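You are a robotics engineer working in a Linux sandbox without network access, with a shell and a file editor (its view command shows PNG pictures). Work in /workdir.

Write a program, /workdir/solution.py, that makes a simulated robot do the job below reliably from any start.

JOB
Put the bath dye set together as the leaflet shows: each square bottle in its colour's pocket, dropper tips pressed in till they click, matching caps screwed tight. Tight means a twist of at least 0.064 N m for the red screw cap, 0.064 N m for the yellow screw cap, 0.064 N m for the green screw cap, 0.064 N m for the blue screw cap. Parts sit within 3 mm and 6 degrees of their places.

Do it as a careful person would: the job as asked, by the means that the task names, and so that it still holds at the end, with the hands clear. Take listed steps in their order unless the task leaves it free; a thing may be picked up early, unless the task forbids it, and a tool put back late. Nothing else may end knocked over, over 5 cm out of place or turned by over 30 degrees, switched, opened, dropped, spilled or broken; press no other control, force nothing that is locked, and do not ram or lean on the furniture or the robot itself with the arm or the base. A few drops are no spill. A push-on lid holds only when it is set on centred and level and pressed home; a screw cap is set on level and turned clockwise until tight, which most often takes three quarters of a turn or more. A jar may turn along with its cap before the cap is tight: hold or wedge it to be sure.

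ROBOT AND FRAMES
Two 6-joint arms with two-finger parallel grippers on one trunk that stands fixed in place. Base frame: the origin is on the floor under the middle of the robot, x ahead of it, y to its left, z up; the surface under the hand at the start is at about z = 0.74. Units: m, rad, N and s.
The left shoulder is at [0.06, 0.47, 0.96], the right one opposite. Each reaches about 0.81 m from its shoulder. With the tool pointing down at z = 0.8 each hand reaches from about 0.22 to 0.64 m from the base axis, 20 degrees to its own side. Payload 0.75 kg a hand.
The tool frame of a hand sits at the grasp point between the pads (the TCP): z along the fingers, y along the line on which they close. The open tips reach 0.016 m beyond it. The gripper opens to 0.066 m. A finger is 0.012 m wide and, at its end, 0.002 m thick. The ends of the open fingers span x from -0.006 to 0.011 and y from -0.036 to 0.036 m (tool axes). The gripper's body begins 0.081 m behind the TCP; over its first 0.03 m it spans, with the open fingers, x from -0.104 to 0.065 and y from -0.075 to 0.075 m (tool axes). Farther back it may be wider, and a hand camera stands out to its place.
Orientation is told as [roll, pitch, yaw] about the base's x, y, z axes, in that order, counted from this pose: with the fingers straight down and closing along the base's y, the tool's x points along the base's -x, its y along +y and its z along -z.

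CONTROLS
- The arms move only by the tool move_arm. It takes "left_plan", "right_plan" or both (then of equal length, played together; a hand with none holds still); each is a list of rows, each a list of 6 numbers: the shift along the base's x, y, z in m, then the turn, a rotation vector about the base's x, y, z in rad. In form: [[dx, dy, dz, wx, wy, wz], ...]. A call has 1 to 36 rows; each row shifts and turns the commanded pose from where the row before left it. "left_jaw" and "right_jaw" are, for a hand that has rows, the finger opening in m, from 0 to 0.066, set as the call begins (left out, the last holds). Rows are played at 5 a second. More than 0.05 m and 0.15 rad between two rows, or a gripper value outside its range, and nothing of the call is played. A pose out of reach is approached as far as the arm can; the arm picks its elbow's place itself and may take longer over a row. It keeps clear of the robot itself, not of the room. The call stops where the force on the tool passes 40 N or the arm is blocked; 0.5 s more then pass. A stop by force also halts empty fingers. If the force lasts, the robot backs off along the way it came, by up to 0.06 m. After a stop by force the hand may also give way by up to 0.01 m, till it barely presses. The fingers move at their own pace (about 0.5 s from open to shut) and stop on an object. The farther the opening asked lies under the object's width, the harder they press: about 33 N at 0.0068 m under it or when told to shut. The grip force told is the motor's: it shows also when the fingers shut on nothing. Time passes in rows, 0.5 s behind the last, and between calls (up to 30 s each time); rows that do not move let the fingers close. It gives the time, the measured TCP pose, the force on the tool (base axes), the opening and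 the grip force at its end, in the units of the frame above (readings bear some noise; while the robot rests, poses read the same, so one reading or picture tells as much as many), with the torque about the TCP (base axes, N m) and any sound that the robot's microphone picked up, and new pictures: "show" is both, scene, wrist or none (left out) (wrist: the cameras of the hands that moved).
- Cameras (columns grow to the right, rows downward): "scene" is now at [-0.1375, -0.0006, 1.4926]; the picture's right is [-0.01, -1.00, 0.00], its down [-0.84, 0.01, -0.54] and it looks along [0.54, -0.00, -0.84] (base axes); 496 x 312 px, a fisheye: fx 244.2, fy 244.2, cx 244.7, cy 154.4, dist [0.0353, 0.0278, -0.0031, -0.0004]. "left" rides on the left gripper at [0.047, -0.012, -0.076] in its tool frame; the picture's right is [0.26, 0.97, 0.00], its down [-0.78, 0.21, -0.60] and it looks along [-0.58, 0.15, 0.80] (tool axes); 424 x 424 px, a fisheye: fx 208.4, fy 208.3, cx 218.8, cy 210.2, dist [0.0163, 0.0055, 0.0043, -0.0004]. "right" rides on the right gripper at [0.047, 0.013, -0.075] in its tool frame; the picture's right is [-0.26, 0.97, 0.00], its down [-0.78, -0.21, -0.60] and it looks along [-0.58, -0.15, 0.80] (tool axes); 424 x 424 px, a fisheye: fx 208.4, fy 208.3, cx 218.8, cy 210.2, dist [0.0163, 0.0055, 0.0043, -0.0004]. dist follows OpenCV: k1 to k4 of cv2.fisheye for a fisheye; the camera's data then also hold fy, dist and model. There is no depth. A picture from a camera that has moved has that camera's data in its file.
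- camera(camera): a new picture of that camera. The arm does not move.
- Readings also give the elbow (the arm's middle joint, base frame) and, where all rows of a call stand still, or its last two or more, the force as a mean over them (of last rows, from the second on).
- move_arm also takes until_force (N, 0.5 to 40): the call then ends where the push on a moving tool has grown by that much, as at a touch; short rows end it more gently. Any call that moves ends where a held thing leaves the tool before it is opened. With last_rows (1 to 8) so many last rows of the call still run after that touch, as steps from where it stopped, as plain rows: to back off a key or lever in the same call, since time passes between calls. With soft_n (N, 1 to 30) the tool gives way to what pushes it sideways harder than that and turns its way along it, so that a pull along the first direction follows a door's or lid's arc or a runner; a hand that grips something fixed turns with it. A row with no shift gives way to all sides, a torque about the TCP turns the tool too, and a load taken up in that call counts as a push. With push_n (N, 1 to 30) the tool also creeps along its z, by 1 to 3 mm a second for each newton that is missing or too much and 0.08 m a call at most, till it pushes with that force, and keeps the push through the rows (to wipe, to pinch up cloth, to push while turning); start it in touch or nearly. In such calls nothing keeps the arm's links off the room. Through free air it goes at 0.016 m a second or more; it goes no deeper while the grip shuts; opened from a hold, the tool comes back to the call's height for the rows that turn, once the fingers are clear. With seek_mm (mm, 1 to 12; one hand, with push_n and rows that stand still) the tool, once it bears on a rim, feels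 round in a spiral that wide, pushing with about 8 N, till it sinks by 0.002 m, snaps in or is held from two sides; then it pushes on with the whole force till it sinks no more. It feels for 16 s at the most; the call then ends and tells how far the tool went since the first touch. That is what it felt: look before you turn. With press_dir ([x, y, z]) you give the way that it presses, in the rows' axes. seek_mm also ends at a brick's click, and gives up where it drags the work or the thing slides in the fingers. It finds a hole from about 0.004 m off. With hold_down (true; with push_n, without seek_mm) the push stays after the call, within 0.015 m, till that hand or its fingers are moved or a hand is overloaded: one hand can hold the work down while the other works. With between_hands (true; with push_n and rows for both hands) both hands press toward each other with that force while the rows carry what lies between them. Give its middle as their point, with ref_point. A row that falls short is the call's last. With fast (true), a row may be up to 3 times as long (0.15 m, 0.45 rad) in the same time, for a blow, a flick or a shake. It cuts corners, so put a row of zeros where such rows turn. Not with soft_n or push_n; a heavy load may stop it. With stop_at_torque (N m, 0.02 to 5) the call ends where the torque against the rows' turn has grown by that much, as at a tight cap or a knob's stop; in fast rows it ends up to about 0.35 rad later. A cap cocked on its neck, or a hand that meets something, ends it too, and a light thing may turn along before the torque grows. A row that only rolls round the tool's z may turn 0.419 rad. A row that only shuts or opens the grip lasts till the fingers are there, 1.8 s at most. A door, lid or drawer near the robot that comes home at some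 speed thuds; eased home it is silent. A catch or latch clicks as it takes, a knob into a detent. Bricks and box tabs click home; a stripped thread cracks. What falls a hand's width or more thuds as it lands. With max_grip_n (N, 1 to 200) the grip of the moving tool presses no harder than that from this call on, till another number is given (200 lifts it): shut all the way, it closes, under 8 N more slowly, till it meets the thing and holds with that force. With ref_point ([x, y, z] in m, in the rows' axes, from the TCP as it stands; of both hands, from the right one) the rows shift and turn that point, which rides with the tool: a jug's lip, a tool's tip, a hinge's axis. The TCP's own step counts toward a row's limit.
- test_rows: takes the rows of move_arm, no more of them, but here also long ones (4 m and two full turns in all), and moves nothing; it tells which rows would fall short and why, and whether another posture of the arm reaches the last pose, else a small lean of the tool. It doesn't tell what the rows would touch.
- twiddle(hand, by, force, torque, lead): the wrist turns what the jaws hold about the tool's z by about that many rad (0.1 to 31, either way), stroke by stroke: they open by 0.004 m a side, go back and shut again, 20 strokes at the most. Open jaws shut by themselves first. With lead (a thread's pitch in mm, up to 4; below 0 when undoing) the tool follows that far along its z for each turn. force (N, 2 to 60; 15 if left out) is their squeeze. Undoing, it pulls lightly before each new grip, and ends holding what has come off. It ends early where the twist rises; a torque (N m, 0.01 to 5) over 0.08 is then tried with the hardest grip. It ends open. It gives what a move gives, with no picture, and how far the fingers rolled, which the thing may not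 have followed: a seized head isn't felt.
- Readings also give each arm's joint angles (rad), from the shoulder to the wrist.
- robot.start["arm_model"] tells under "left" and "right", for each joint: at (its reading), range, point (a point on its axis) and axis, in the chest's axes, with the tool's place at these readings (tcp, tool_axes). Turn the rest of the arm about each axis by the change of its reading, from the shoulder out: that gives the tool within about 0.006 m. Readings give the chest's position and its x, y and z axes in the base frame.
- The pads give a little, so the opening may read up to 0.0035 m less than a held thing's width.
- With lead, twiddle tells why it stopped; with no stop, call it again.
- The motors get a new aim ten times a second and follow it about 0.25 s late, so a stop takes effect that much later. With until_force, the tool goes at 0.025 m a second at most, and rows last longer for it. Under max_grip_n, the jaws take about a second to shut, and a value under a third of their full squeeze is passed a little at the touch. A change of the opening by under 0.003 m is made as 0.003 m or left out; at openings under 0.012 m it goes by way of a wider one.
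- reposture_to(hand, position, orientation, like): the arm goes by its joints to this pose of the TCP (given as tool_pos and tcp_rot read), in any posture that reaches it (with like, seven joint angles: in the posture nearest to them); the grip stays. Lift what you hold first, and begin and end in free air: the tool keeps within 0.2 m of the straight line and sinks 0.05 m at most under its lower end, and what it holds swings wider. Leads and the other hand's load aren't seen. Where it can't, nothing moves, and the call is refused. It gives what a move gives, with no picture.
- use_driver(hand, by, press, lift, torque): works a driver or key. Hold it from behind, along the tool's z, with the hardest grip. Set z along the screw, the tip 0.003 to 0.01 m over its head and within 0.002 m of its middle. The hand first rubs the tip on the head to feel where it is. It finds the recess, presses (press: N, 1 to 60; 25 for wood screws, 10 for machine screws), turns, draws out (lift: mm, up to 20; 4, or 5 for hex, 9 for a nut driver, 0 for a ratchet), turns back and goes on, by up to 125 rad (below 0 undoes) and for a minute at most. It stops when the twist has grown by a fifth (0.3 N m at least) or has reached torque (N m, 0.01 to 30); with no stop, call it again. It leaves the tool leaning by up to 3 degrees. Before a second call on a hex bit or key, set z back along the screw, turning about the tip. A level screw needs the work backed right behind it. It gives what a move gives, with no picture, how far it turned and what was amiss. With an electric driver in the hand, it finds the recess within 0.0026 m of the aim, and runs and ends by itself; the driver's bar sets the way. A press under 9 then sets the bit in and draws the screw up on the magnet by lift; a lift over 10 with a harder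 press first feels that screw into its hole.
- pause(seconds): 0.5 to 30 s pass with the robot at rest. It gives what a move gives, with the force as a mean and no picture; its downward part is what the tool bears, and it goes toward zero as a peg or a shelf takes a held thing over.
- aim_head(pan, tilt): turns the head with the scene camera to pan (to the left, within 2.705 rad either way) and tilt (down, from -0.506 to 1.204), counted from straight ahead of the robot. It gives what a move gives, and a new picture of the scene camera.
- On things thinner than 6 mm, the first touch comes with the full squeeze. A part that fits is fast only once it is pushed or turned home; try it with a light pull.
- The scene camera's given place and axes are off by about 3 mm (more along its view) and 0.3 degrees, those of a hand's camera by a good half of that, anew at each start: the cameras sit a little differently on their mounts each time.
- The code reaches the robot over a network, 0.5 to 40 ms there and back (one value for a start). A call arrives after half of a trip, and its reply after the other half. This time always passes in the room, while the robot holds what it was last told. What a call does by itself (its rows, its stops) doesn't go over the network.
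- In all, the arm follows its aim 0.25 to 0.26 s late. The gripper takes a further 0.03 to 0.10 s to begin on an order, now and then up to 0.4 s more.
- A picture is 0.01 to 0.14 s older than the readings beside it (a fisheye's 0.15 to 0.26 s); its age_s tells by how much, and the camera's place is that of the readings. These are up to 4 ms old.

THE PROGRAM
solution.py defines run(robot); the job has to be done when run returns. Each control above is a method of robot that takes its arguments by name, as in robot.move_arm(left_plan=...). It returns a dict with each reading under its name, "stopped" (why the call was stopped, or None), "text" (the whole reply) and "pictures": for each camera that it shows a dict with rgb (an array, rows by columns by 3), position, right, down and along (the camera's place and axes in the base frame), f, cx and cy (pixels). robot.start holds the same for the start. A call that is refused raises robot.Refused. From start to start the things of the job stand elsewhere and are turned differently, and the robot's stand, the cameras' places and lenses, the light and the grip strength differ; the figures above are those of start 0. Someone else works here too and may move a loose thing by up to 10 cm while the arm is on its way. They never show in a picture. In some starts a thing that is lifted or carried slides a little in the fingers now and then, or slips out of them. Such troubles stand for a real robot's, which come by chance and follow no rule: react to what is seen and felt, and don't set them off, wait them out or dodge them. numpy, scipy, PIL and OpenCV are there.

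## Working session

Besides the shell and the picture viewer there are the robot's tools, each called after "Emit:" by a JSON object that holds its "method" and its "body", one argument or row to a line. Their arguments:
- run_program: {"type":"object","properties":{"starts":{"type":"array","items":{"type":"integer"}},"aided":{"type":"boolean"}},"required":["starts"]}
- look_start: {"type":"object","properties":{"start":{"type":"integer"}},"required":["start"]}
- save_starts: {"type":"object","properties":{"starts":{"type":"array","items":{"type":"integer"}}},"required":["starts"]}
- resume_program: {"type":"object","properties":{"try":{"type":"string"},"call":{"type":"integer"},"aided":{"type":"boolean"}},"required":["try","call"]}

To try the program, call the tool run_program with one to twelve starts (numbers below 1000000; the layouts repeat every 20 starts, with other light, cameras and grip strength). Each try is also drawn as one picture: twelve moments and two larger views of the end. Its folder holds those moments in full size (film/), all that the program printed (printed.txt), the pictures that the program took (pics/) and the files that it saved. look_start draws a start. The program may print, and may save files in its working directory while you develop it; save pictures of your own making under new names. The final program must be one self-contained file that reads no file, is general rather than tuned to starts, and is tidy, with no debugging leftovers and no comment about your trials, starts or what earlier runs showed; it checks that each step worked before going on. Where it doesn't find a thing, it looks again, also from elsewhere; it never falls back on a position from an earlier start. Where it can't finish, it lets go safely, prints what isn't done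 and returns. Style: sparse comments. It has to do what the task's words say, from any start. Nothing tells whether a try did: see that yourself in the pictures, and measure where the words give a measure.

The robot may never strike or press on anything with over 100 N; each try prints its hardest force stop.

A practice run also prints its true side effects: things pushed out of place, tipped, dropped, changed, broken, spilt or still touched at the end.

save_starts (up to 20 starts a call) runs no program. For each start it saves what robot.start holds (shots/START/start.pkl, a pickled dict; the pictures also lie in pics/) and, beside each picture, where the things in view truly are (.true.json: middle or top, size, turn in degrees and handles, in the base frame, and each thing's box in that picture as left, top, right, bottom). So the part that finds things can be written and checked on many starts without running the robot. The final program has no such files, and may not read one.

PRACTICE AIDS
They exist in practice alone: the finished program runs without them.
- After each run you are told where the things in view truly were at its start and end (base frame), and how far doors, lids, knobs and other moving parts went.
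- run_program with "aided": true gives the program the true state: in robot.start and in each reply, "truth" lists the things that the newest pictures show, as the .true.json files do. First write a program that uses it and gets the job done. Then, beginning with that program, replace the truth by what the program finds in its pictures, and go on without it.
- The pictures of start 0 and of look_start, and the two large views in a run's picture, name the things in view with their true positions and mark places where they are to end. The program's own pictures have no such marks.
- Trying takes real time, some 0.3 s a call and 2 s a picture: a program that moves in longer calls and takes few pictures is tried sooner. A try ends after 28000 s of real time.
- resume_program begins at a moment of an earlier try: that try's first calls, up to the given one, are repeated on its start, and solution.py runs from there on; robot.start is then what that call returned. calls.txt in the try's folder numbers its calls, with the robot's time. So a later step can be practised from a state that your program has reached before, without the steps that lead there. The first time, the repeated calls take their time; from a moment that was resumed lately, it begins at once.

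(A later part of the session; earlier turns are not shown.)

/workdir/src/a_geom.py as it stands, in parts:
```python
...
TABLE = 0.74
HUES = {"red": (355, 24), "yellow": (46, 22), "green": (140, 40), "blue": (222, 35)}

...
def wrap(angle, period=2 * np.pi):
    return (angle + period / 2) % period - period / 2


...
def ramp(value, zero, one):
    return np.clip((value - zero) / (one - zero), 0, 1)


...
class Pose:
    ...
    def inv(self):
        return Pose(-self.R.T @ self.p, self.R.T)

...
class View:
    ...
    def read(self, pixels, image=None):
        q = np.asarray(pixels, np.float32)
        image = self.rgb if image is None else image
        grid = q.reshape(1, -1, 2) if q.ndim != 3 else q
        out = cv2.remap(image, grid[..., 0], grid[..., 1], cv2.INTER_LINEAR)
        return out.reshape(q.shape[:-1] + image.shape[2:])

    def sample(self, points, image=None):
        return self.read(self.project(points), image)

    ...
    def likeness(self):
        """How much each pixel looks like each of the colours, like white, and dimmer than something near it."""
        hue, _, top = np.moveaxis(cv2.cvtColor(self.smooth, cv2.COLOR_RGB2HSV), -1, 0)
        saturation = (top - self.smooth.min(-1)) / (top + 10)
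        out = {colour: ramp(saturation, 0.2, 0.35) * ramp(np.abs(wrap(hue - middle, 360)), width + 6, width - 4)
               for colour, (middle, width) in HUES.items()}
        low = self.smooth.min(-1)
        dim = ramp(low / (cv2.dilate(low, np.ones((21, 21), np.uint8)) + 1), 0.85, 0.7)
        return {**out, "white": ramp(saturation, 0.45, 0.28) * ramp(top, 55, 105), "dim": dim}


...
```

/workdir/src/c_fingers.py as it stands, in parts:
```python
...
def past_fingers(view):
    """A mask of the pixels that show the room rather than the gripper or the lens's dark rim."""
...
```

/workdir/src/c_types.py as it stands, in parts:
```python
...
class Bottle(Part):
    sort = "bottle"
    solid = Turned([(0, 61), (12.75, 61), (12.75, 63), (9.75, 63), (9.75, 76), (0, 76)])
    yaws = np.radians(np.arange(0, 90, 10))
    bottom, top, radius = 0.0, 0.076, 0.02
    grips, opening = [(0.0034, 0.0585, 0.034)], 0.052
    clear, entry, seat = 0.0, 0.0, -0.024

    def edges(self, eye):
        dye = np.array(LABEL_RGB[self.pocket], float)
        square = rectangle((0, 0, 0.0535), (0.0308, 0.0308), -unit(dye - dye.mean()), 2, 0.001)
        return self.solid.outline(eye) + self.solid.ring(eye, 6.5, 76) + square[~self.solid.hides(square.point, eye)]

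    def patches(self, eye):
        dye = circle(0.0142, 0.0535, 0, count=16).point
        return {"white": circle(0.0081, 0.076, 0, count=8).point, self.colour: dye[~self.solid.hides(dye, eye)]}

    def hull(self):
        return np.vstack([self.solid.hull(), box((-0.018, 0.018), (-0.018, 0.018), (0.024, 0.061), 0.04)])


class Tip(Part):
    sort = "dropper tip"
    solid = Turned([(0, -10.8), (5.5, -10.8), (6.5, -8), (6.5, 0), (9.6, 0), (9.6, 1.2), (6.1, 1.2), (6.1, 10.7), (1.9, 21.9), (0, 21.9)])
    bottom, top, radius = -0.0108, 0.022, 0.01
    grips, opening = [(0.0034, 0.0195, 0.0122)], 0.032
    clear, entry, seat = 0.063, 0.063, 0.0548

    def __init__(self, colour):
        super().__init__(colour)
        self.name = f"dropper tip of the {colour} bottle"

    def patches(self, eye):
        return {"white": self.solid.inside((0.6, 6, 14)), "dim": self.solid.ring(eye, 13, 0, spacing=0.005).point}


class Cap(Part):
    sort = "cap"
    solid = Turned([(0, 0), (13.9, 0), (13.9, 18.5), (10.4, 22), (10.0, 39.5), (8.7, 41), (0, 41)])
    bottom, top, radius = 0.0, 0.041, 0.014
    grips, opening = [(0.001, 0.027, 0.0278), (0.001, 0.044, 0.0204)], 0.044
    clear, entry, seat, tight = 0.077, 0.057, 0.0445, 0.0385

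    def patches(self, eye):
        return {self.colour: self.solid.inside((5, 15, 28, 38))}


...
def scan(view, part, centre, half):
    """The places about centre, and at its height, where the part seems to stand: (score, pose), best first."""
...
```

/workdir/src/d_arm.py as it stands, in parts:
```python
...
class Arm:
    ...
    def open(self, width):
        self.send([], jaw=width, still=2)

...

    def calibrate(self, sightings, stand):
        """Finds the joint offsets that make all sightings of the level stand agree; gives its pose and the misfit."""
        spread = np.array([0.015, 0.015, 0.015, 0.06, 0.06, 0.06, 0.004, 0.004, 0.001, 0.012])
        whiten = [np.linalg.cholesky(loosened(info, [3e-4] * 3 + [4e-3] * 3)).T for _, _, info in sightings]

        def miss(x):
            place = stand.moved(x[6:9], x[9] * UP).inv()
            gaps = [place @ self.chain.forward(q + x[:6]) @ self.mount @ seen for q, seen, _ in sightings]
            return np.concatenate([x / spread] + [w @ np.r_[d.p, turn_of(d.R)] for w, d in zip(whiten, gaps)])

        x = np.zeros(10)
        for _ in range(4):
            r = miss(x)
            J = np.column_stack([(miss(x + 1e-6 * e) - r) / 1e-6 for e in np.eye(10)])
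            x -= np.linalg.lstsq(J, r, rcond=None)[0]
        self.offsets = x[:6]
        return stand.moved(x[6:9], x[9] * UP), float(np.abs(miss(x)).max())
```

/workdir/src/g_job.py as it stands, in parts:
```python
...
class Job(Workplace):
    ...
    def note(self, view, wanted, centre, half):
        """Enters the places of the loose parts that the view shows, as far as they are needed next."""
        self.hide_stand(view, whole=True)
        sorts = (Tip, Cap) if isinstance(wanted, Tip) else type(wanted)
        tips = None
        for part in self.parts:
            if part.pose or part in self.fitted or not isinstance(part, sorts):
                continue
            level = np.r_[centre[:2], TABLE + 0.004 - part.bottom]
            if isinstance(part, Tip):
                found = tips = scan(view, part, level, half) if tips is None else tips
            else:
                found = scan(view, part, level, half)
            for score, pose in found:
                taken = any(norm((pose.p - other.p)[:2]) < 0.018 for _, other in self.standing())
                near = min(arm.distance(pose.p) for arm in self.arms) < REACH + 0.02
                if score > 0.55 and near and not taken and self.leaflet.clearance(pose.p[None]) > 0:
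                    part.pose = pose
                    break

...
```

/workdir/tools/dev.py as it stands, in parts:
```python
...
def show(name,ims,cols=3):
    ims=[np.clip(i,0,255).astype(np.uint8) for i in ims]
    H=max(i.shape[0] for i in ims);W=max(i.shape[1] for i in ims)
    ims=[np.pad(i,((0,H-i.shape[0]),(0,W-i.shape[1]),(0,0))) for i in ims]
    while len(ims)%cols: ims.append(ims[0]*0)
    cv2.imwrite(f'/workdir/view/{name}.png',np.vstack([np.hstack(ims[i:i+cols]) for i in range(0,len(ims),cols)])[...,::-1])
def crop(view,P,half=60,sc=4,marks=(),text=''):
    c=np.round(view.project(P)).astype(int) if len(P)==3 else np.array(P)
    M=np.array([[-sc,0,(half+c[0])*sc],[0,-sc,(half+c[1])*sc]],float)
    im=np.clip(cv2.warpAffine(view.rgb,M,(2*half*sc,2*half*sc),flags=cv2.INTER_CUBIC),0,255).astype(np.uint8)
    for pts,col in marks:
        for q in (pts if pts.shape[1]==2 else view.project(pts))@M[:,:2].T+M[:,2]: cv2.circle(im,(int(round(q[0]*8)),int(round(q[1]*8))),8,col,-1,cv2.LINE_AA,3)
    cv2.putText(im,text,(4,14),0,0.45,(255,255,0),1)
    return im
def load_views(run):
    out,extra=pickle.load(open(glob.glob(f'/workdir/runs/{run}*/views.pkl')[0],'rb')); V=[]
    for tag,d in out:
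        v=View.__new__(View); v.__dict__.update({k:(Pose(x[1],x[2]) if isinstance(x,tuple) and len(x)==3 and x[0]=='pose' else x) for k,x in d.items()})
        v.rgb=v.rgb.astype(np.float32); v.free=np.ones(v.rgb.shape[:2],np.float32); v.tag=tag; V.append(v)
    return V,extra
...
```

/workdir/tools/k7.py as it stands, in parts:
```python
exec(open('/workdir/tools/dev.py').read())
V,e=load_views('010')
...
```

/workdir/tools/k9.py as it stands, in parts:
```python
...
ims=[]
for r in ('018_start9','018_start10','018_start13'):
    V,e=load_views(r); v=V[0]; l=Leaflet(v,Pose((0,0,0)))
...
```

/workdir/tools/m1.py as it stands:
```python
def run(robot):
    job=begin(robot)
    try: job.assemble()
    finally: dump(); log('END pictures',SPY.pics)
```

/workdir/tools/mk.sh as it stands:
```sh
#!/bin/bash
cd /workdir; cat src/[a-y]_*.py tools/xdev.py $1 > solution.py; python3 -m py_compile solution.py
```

View /workdir/start0/pics/000_scene.png

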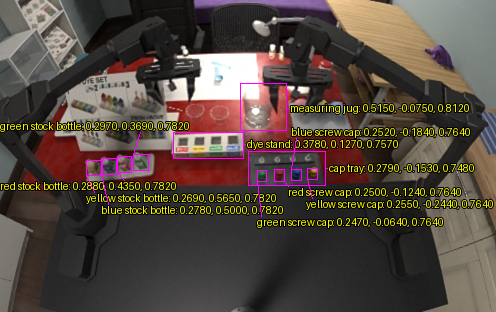

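```bash
cd /workdir && cat tools/k7.py tools/lay.py; cat > tools/k10.py <<'EOF'
exec(open('/workdir/tools/dev.py').read())
ims=[]
for r in ('018_start9','018_start10','018_start13'):
    V,e=load_views(r)
    for i,v in enumerate(V):
        if v.tag in('scene','calibrate'): continue
        v.free=past_fingers(v)
        for t in v.truth or []:
            n=t['name']
            if 'stock' in n or 'screw' in n:
                col=n.split()[0]; part=(Bottle if 'stock' in n else Cap)(col)
                c=np.array(t['centre']); c[2]=TABLE+0.004
                f=scan(v,part,c,0.02)
                P=f[0][1] if f else Pose(c)
                pts=part.patches(P.inv()(v.cam.p))[col]
                rgb=v.sample(P(pts),v.smooth); m=np.median(rgb,0)
                hsv=cv2.cvtColor(m.reshape(1,1,3).astype(np.float32),cv2.COLOR_RGB2HSV)[0,0]
                print(r,i,n,'score',round(f[0][0],2) if f else None,m,'hue %.0f sat %.2f'%(hsv[0],(m.max()-m.min())/(m.max()+10)))
                if 'blue stock' in n or 'green screw' in n: ims.append(crop(v,P((0,0,0.04)),35,4,[(P(pts),(255,0,255))],f'{r[4:]} {i}'))
show('f',ims,6)
EOF
python3 tools/k10.py
```

```text
exec(open('/workdir/tools/dev.py').read())
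V,e=load_views('010')
ims=[]
for i in (4,5,7,8,9,26,27,29,33):
    v=V[i]; v.free=past_fingers(v); c=v.tool.p.copy(); marks=[]
    for part,z in [(Bottle(c_),.743) for c_ in COLOURS]+[(Cap(c_),.743) for c_ in COLOURS]+[(Tip('red'),.757)]:
        t=time.time(); r=scan(v,part,np.r_[c[:2],z],0.2)
        if r: print(i,part.name,'%.1fs'%(time.time()-t),[(round(s,2),np.round(p.p[:2]*1e3).tolist(),round(np.degrees(yaw_of(p.R)))) for s,p in r[:6]])
import json,glob,pickle
for s in range(20):
    T={}
    for c in ['scene','left','right']:
        for t in json.load(open(f'shots/{s}/pics/000_{c}.true.json'))['things']:
            T[(t['name'],tuple(t['centre']))]=t
    st=pickle.load(open(f'shots/{s}/start.pkl','rb'))
    print('---',s,st['head pan, tilt'],st['left_tool_pos'],st['right_tool_pos'])
    print('; '.join(f"{k[0].replace(' stock bottle','B').replace(' screw cap','C').replace('dropper ','')} {k[1][0]:.3f},{k[1][1]:.3f}"+(f",{t['yaw']:.0f}" if 'cap' not in k[0][-3:] and 'tip' not in k[0] else '') for k,t in sorted(T.items())))
018_start9 5 red stock bottle score 0.8 [163.09  84.26  83.5 ] hue 1 sat 0.46
018_start9 5 yellow stock bottle score 0.79 [180.22 142.85  67.21] hue 40 sat 0.59
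018_start9 5 green stock bottle score 0.6 [ 98.66 144.69 104.43] hue 128 sat 0.30
018_start9 5 blue stock bottle score None [104.79 102.18 105.73] hue 284 sat 0.03
018_start9 5 red screw cap score None [0. 0. 0.] hue 0 sat 0.00
018_start9 5 yellow screw cap score None [0. 0. 0.] hue 0 sat 0.00
018_start9 5 green screw cap score None [0. 0. 0.] hue 0 sat 0.00
018_start9 5 blue screw cap score None [0. 0. 0.] hue 0 sat 0.00
018_start9 9 red stock bottle score None [0. 0. 0.] hue 0 sat 0.00
018_start9 9 yellow stock bottle score None [0. 0. 0.] hue 0 sat 0.00
018_start9 9 green stock bottle score None [0. 0. 0.] hue 0 sat 0.00
018_start9 9 blue stock bottle score None [0. 0. 0.] hue 0 sat 0.00
018_start9 9 red screw cap score 0.89 [193.84  48.66  51.63] hue 359 sat 0.71
018_start9 9 yellow screw cap score 0.84 [151.09 120.7   19.49] hue 46 sat 0.82
018_start9 9 green screw cap score 0.69 [ 51.25 146.82  78.62] hue 137 sat 0.61
018_start9 9 blue screw cap score 0.83 [ 41.33  76.   149.11] hue 221 sat 0.68
018_start9 10 red stock bottle score None [0. 0. 0.] hue 0 sat 0.00
018_start9 10 yellow stock bottle score None [0. 0. 0.] hue 0 sat 0.00
018_start9 10 green stock bottle score None [0. 0. 0.] hue 0 sat 0.00
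018_start9 10 blue stock bottle score None [0. 0. 0.] hue 0 sat 0.00
018_start9 10 red screw cap score 0.82 [207.9   58.98  61.19] hue 359 sat 0.68
018_start9 10 yellow screw cap score 0.82 [138.92 113.08  19.21] hue 47 sat 0.80
018_start9 10 green screw cap score 0.65 [ 56.67 155.33  84.33] hue 137 sat 0.60
018_start9 10 blue screw cap score 0.85 [ 47.21  82.41 157.35] hue 221 sat 0.66
018_start10 5 red stock bottle score 0.84 [170.72  86.55  87.78] hue 359 sat 0.47
018_start10 5 yellow stock bottle score 0.8 [188.48 141.69  65.44] hue 37 sat 0.62
018_start10 5 green stock bottle score 0.62 [ 92.24 130.96  98.33] hue 129 sat 0.27
018_start10 5 blue stock bottle score 0.81 [ 72.71  83.64 130.66] hue 229 sat 0.41
018_start10 5 red screw cap score None [0. 0. 0.] hue 0 sat 0.00
018_start10 5 yellow screw cap score None [0. 0. 0.] hue 0 sat 0.00
018_start10 5 green screw cap score None [0. 0. 0.] hue 0 sat 0.00
018_start10 5 blue screw cap score None [0. 0. 0.] hue 0 sat 0.00
018_start10 10 red stock bottle score None [0. 0. 0.] hue 0 sat 0.00
018_start10 10 yellow stock bottle score None [0. 0. 0.] hue 0 sat 0.00
018_start10 10 green stock bottle score None [0. 0. 0.] hue 0 sat 0.00
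018_start10 10 blue stock bottle score None [0. 0. 0.] hue 0 sat 0.00
018_start10 10 red screw cap score 0.84 [122.86  30.11  31.14] hue 359 sat 0.70
018_start10 10 yellow screw cap score 0.83 [144.28 117.86  16.37] hue 48 sat 0.83
018_start10 10 green screw cap score 0.58 [27.92 81.21 42.5 ] hue 136 sat 0.58
018_start10 10 blue screw cap score 0.79 [ 27.43  51.53 104.43] hue 221 sat 0.67
018_start10 11 red stock bottle score None [0. 0. 0.] hue 0 sat 0.00
018_start10 11 yellow stock bottle score None [0. 0. 0.] hue 0 sat 0.00
018_start10 11 green stock bottle score None [ 79.43 105.22  81.98] hue 126 sat 0.22
018_start10 11 blue stock bottle score None [0. 0. 0.] hue 0 sat 0.00
018_start10 11 red screw cap score 0.83 [143.    41.48  42.97] hue 359 sat 0.66
018_start10 11 yellow screw cap score 0.83 [157.87 128.87  20.35] hue 47 sat 0.82
018_start10 11 green screw cap score 0.57 [ 40.42 103.11  58.22] hue 137 sat 0.55
018_start10 11 blue screw cap score 0.88 [ 40.02  64.19 122.06] hue 222 sat 0.62
018_start13 5 red stock bottle score 0.85 [151.1   76.68  77.52] hue 359 sat 0.46
018_start13 5 yellow stock bottle score 0.78 [127.84 100.58  53.47] hue 38 sat 0.54
018_start13 5 green stock bottle score 0.75 [ 71.72 113.08  78.76] hue 130 sat 0.34
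018_start13 5 blue stock bottle score 0.79 [ 68.27  75.63 110.63] hue 230 sat 0.35
018_start13 5 red screw cap score None [0. 0. 0.] hue 0 sat 0.00
018_start13 5 yellow screw cap score None [0. 0. 0.] hue 0 sat 0.00
018_start13 5 green screw cap score None [0. 0. 0.] hue 0 sat 0.00
018_start13 5 blue screw cap score None [0. 0. 0.] hue 0 sat 0.00
018_start13 10 red stock bottle score None [0. 0. 0.] hue 0 sat 0.00
018_start13 10 yellow stock bottle score None [0. 0. 0.] hue 0 sat 0.00
018_start13 10 green stock bottle score None [0. 0. 0.] hue 0 sat 0.00
018_start13 10 blue stock bottle score None [0. 0. 0.] hue 0 sat 0.00
018_start13 10 red screw cap score 0.9 [209.61  56.33  60.27] hue 358 sat 0.70
018_start13 10 yellow screw cap score 0.88 [222.19 181.78  32.4 ] hue 47 sat 0.82
018_start13 10 green screw cap score 0.72 [ 52.83 149.36  81.27] hue 138 sat 0.61
018_start13 10 blue screw cap score 0.88 [ 54.14  94.4  183.89] hue 221 sat 0.67
018_start13 11 red stock bottle score None [0. 0. 0.] hue 0 sat 0.00
018_start13 11 yellow stock bottle score None [0. 0. 0.] hue 0 sat 0.00
018_start13 11 green stock bottle score None [0. 0. 0.] hue 0 sat 0.00
018_start13 11 blue stock bottle score None [0. 0. 0.] hue 0 sat 0.00
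018_start13 11 red screw cap score 0.86 [217.3   65.    68.37] hue 359 sat 0.67
018_start13 11 yellow screw cap score 0.86 [193.86 158.68  30.16] hue 47 sat 0.80
018_start13 11 green screw cap score 0.66 [ 52.8  130.92  74.6 ] hue 137 sat 0.55
018_start13 11 blue screw cap score 0.9 [ 62.05 102.94 195.86] hue 222 sat 0.65
```

View /workdir/view/f.png

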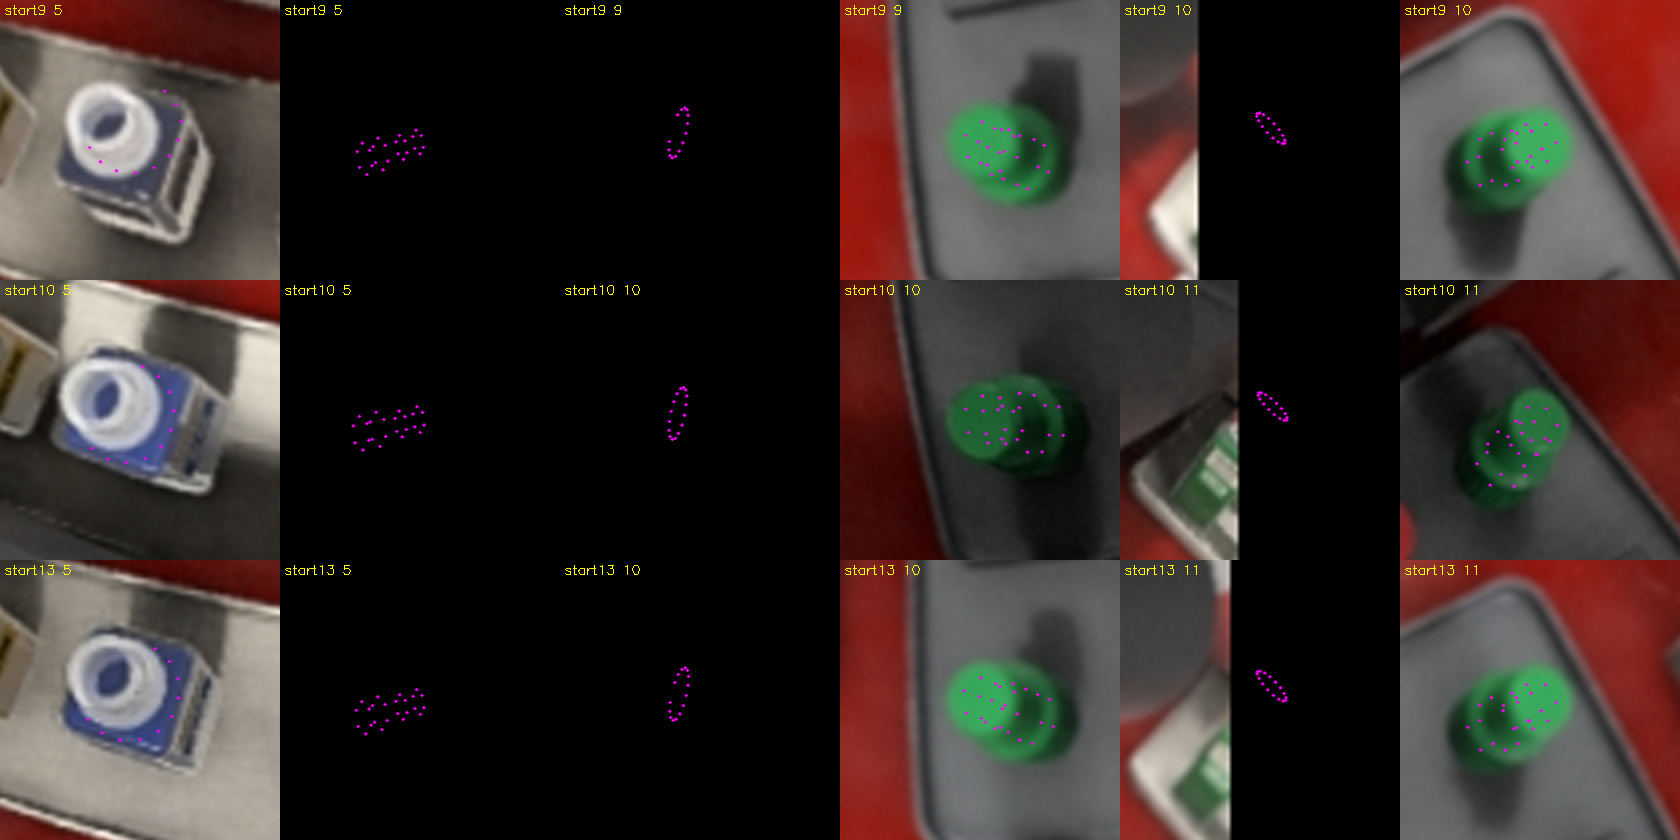

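```bash
cd /workdir && cat > tools/k11.py <<'EOF'
exec(open('/workdir/tools/dev.py').read())
ims=[]
for r in ('018_start9','018_start10','018_start13'):
    V,e=load_views(r)
    v=V[5]; 
    ims.append(cv2.resize(v.rgb[60:300,40:400][::-1,::-1],None,fx=2.6,fy=2.6,interpolation=cv2.INTER_CUBIC))
    print([(t['name'],t['centre']) for t in v.truth if 'stock' in t['name']], v.cam.p)
show('g',ims,2)
EOF
python3 tools/k11.py
```

```text
[('red stock bottle', [0.293, 0.471, 0.782]), ('yellow stock bottle', [0.287, 0.603, 0.782]), ('green stock bottle', [0.296, 0.405, 0.782]), ('blue stock bottle', [0.29, 0.537, 0.782])] [0.23 0.47 1.03]
[('red stock bottle', [0.224, 0.385, 0.782]), ('yellow stock bottle', [0.215, 0.517, 0.782]), ('green stock bottle', [0.228, 0.319, 0.782]), ('blue stock bottle', [0.22, 0.451, 0.782])] [0.22 0.36 1.03]
[('red stock bottle', [0.445, 0.326, 0.782]), ('yellow stock bottle', [0.436, 0.458, 0.782]), ('green stock bottle', [0.45, 0.26, 0.782]), ('blue stock bottle', [0.441, 0.392, 0.782])] [0.42 0.33 1.03]
```

View /workdir/view/g.png

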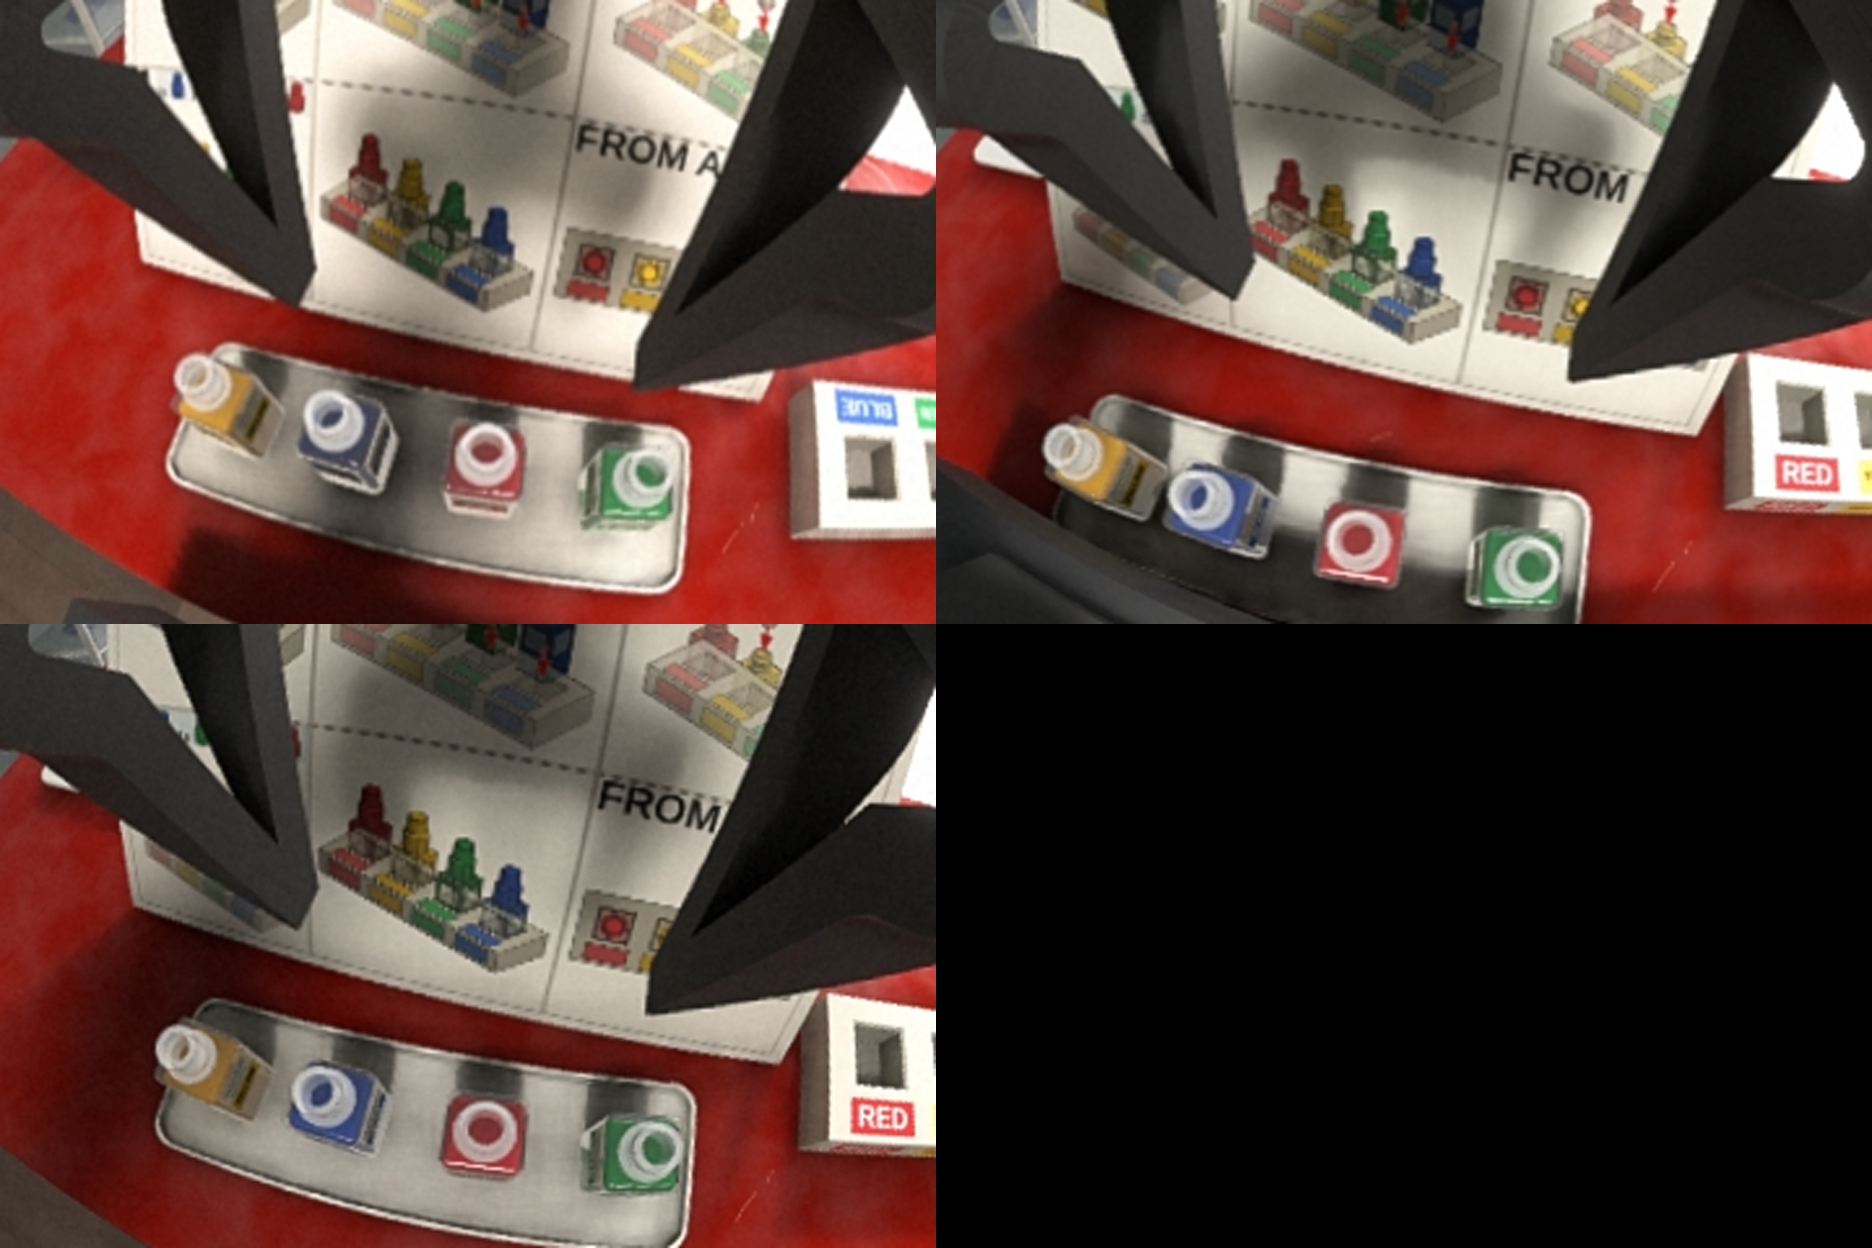

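```bash
cd /workdir && python3 - <<'EOF'
import re
def sub(f,a,b,n=1):
    s=open(f).read(); assert s.count(a)>=1,(f,a); open(f,'w').write(s.replace(a,b) if n==0 else s.replace(a,b,n))
sub('src/a_geom.py','HUES = {"red": (355, 24), "yellow": (46, 22), "green": (140, 40), "blue": (222, 35)}',
 'HUES = {"red": (355, 24, 0.33), "yellow": (46, 22, 0.38), "green": (135, 45, 0.2), "blue": (228, 38, 0.17)}  # hue, width, saturation')
sub('src/a_geom.py','''ramp(saturation, 0.2, 0.35) * ramp(np.abs(wrap(hue - middle, 360)), width + 6, width - 4)
               for colour, (middle, width) in HUES.items()}''','''ramp(saturation, 0.55 * full, full) * ramp(np.abs(wrap(hue - middle, 360)), width + 6, width - 4)
               for colour, (middle, width, full) in HUES.items()}''')
sub('src/c_types.py','''    sort = "bottle"
''','''    sort, sure = "bottle", 0.52
''')
sub('src/c_types.py','''    sort = "dropper tip"
''','''    sort, sure = "dropper tip", 0.58
''')
sub('src/c_types.py','''    sort = "cap"
''','''    sort, sure = "cap", 0.45
''')
sub('src/g_job.py','score > 0.55 and near','score > part.sure and near')
EOF
cat > tools/ed.py <<'EOF'
def sub(f,a,b,n=1):
    f='/workdir/'+(f if '/' in f else 'src/'+f)
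    s=open(f).read(); assert s.count(a)>=1,(f,a)
    assert n==0 or s.count(a)==1,('multiple',f,a)
    open(f,'w').write(s.replace(a,b))
EOF
python3 tools/k10.py | grep -v "None \[0"; tools/mk.sh tools/m1.py
```

```text
018_start9 5 red stock bottle score 0.8 [163.09  84.26  83.5 ] hue 1 sat 0.46
018_start9 5 yellow stock bottle score 0.79 [180.22 142.85  67.21] hue 40 sat 0.59
018_start9 5 green stock bottle score 0.7 [ 99.1  147.36 107.81] hue 131 sat 0.31
018_start9 5 blue stock bottle score 0.76 [73.34 74.22 89.03] hue 237 sat 0.16
018_start9 9 red screw cap score 0.89 [193.84  48.66  51.63] hue 359 sat 0.71
018_start9 9 yellow screw cap score 0.84 [151.09 120.7   19.49] hue 46 sat 0.82
018_start9 9 green screw cap score 0.69 [ 51.25 146.82  78.62] hue 137 sat 0.61
018_start9 9 blue screw cap score 0.83 [ 41.33  76.   149.11] hue 221 sat 0.68
018_start9 10 red screw cap score 0.82 [207.9   58.98  61.19] hue 359 sat 0.68
018_start9 10 yellow screw cap score 0.82 [138.92 113.08  19.21] hue 47 sat 0.80
018_start9 10 green screw cap score 0.65 [ 56.67 155.33  84.33] hue 137 sat 0.60
018_start9 10 blue screw cap score 0.85 [ 47.21  82.41 157.35] hue 221 sat 0.66
018_start10 5 red stock bottle score 0.84 [182.82 100.07  98.03] hue 1 sat 0.44
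018_start10 5 yellow stock bottle score 0.8 [188.48 141.69  65.44] hue 37 sat 0.62
018_start10 5 green stock bottle score 0.78 [ 92.24 130.96  98.33] hue 129 sat 0.27
018_start10 5 blue stock bottle score 0.81 [ 72.71  83.64 130.66] hue 229 sat 0.41
018_start10 10 red screw cap score 0.84 [122.86  30.11  31.14] hue 359 sat 0.70
018_start10 10 yellow screw cap score 0.83 [144.28 117.86  16.37] hue 48 sat 0.83
018_start10 10 green screw cap score 0.58 [27.92 81.21 42.5 ] hue 136 sat 0.58
018_start10 10 blue screw cap score 0.79 [ 27.43  51.53 104.43] hue 221 sat 0.67
018_start10 11 green stock bottle score None [ 79.43 105.22  81.98] hue 126 sat 0.22
018_start10 11 red screw cap score 0.83 [143.    41.48  42.97] hue 359 sat 0.66
018_start10 11 yellow screw cap score 0.83 [157.87 128.87  20.35] hue 47 sat 0.82
018_start10 11 green screw cap score 0.57 [ 40.42 103.11  58.22] hue 137 sat 0.55
018_start10 11 blue screw cap score 0.88 [ 40.02  64.19 122.06] hue 222 sat 0.62
018_start13 5 red stock bottle score 0.85 [151.1   76.68  77.52] hue 359 sat 0.46
018_start13 5 yellow stock bottle score 0.78 [127.84 100.58  53.47] hue 38 sat 0.54
018_start13 5 green stock bottle score 0.75 [ 71.72 113.08  78.76] hue 130 sat 0.34
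018_start13 5 blue stock bottle score 0.79 [ 68.27  75.63 110.63] hue 230 sat 0.35
018_start13 10 red screw cap score 0.9 [209.61  56.33  60.27] hue 358 sat 0.70
018_start13 10 yellow screw cap score 0.88 [222.19 181.78  32.4 ] hue 47 sat 0.82
018_start13 10 green screw cap score 0.72 [ 52.83 149.36  81.27] hue 138 sat 0.61
018_start13 10 blue screw cap score 0.88 [ 54.14  94.4  183.89] hue 221 sat 0.67
018_start13 11 red screw cap score 0.86 [217.3   65.    68.37] hue 359 sat 0.67
018_start13 11 yellow screw cap score 0.86 [193.86 158.68  30.16] hue 47 sat 0.80
018_start13 11 green screw cap score 0.66 [ 52.8  130.92  74.6 ] hue 137 sat 0.55
018_start13 11 blue screw cap score 0.9 [ 62.05 102.94 195.86] hue 222 sat 0.65
```

Emit:
{"method": "run_program", "body": {
  "starts": [7],
  "aided": true
}}

```text
start 7: the program crashed; ended at 403 s after 361 calls; force stops 0; side effects: none; picture: runs/019_start7/film.png
truly, at the start (base frame, m): dye stand middle [0.331, -0.03, 0.757], turned -94.0 degrees; red stock bottle middle [0.222, 0.261, 0.782], turned -85.0 degrees; yellow stock bottle middle [0.217, 0.393, 0.782], turned -93.0 degrees; green stock bottle middle [0.225, 0.195, 0.782], turned -84.0 degrees; blue stock bottle middle [0.22, 0.327, 0.782], turned -90.0 degrees; dropper tip middle [0.334, -0.273, 0.764], turned -90.0 degrees; red screw cap middle [0.271, -0.327, 0.764], turned -90.0 degrees; dropper tip middle [0.334, -0.329, 0.764], turned -90.0 degrees; yellow screw cap middle [0.27, -0.447, 0.764], turned -90.0 degrees; dropper tip middle [0.334, -0.385, 0.764], turned -90.0 degrees; green screw cap middle [0.271, -0.267, 0.764], turned -90.0 degrees; dropper tip middle [0.333, -0.441, 0.764], turned -90.0 degrees; blue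 screw cap middle [0.271, -0.387, 0.764], turned -90.0 degrees; spare cup middle [0.465, -0.06, 0.763], turned -90.0 degrees; spare cup middle [0.48, 0.04, 0.763], turned -90.0 degrees; measuring jug middle [0.465, -0.225, 0.812], turned -90.0 degrees
truly, at the end (base frame, m): dye stand middle [0.331, -0.03, 0.757], turned -94.0 degrees; red stock bottle middle [0.345, 0.062, 0.788], turned -4.0 degrees; yellow stock bottle middle [0.341, 0.001, 0.788], turned -3.0 degrees; green stock bottle middle [0.338, -0.061, 0.788], turned -4.0 degrees; blue stock bottle middle [0.334, -0.123, 0.788], turned -3.0 degrees; dropper tip middle [0.334, -0.273, 0.764], turned -90.0 degrees; red screw cap middle [0.271, -0.327, 0.764], turned -90.0 degrees; dropper tip middle [0.334, -0.329, 0.764], turned -90.0 degrees; yellow screw cap middle [0.27, -0.447, 0.764], turned -90.0 degrees; dropper tip middle [0.334, -0.385, 0.764], turned -90.0 degrees; green screw cap middle [0.271, -0.267, 0.764], turned -90.0 degrees; dropper tip middle [0.333, -0.441, 0.764], turned -90.0 degrees; blue screw cap middle [0.271, -0.387, 0.764], turned -90.0 degrees; cap tray middle [0.299, -0.357, 0.748], turned -90.0 degrees; drying tray middle [0.482, -0.475, 0.747], turned -90.0 degrees; bath bomb middle [0.52, -0.4, 0.768], turned -90.0 degrees
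ch, approached as far as the arm can: row 3 (row 3: joint 6 at its end (1 is at the shoulder); short by 0.007 m and 0.017 rad)
[361 402.5] END pictures 44
Traceback (most recent call last):
  File "solution.py", line 1373, in assemble
    self.advance(part)
    ~~~~~~~~~~~~^^^^^^
  File "solution.py", line 1441, in g
    r=f(self,*a,**k)
  File "solution.py", line 1336, in advance
    self.pick(arm, part)
    ~~~~~~~~~^^^^^^^^^^^
  File "solution.py", line 1441, in g
    r=f(self,*a,**k)
  File "solution.py", line 1107, in pick
    arm.settle(over(rise), 0.002)
    ~~~~~~~~~~^^^^^^^^^^^^^^^^^^^
  File "solution.py", line 1441, in g
    r=f(self,*a,**k)
  File "solution.py", line 754, in settle
    self.move(goal, step=0.006)
    ~~~~~~~~~^^^^^^^^^^^^^^^^^^
  File "solution.py", line 747, in move
    self.follow(self.route(goals, step), **options)
    ~~~~~~~~~~~^^^^^^^^^^^^^^^^^^^^^^^^^^^^^^^^^^^^
  File "solution.py", line 1441, in g
    r=f(self,*a,**k)
  File "solution.py", line 728, in follow
    self.send(aims, **options)
    ~~~~~~~~~^^^^^^^^^^^^^^^^^
  File "solution.py", line 702, in send
    raise Setback(f"the {self.side} arm was stopped: {self.reply['stopped'] or 'it cannot get there'}")
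<run_path>.Setback: the right arm was stopped: it cannot get there

During handling of the above exception, another exception occurred:

Traceback (most recent call last):
  File "solution.py", line 1504, in run
    try: job.assemble()
         ~~~~~~~~~~~~^^
  File "solution.py", line 1376, in assemble
    self.recover()
    ~~~~~~~~~~~~^^
  File "solution.py", line 1351, in recover
    arm.move(arm.drawn_in(arm.pose.raised(CRUISE - arm.pose.p[2])), step=0.015)
    ~~~~~~~~^^^^^^^^^^^^^^^^^^^^^^^^^^^^^^^^^^^^^^^^^^^^^^^^^^^^^^^^^^^^^^^^^^^
  File "solution.py", line 747, in move
    self.follow(self.route(goals, step), **options)
    ~~~~~~~~~~~^^^^^^^^^^^^^^^^^^^^^^^^^^^^^^^^^^^^
  File "solution.py", line 1441, in g
    r=f(self,*a,**k)
  File "solution.py", line 728, in follow
    self.send(aims, **options)
    ~~~~~~~~~^^^^^^^^^^^^^^^^^
  File "solution.py", line 702, in send
    raise Setback(f"the {self.side} arm was stopped: {self.reply['stopped'] or 'it cannot get there'}")
<run_path>.Setback: the right arm was stopped: it cannot get there
```

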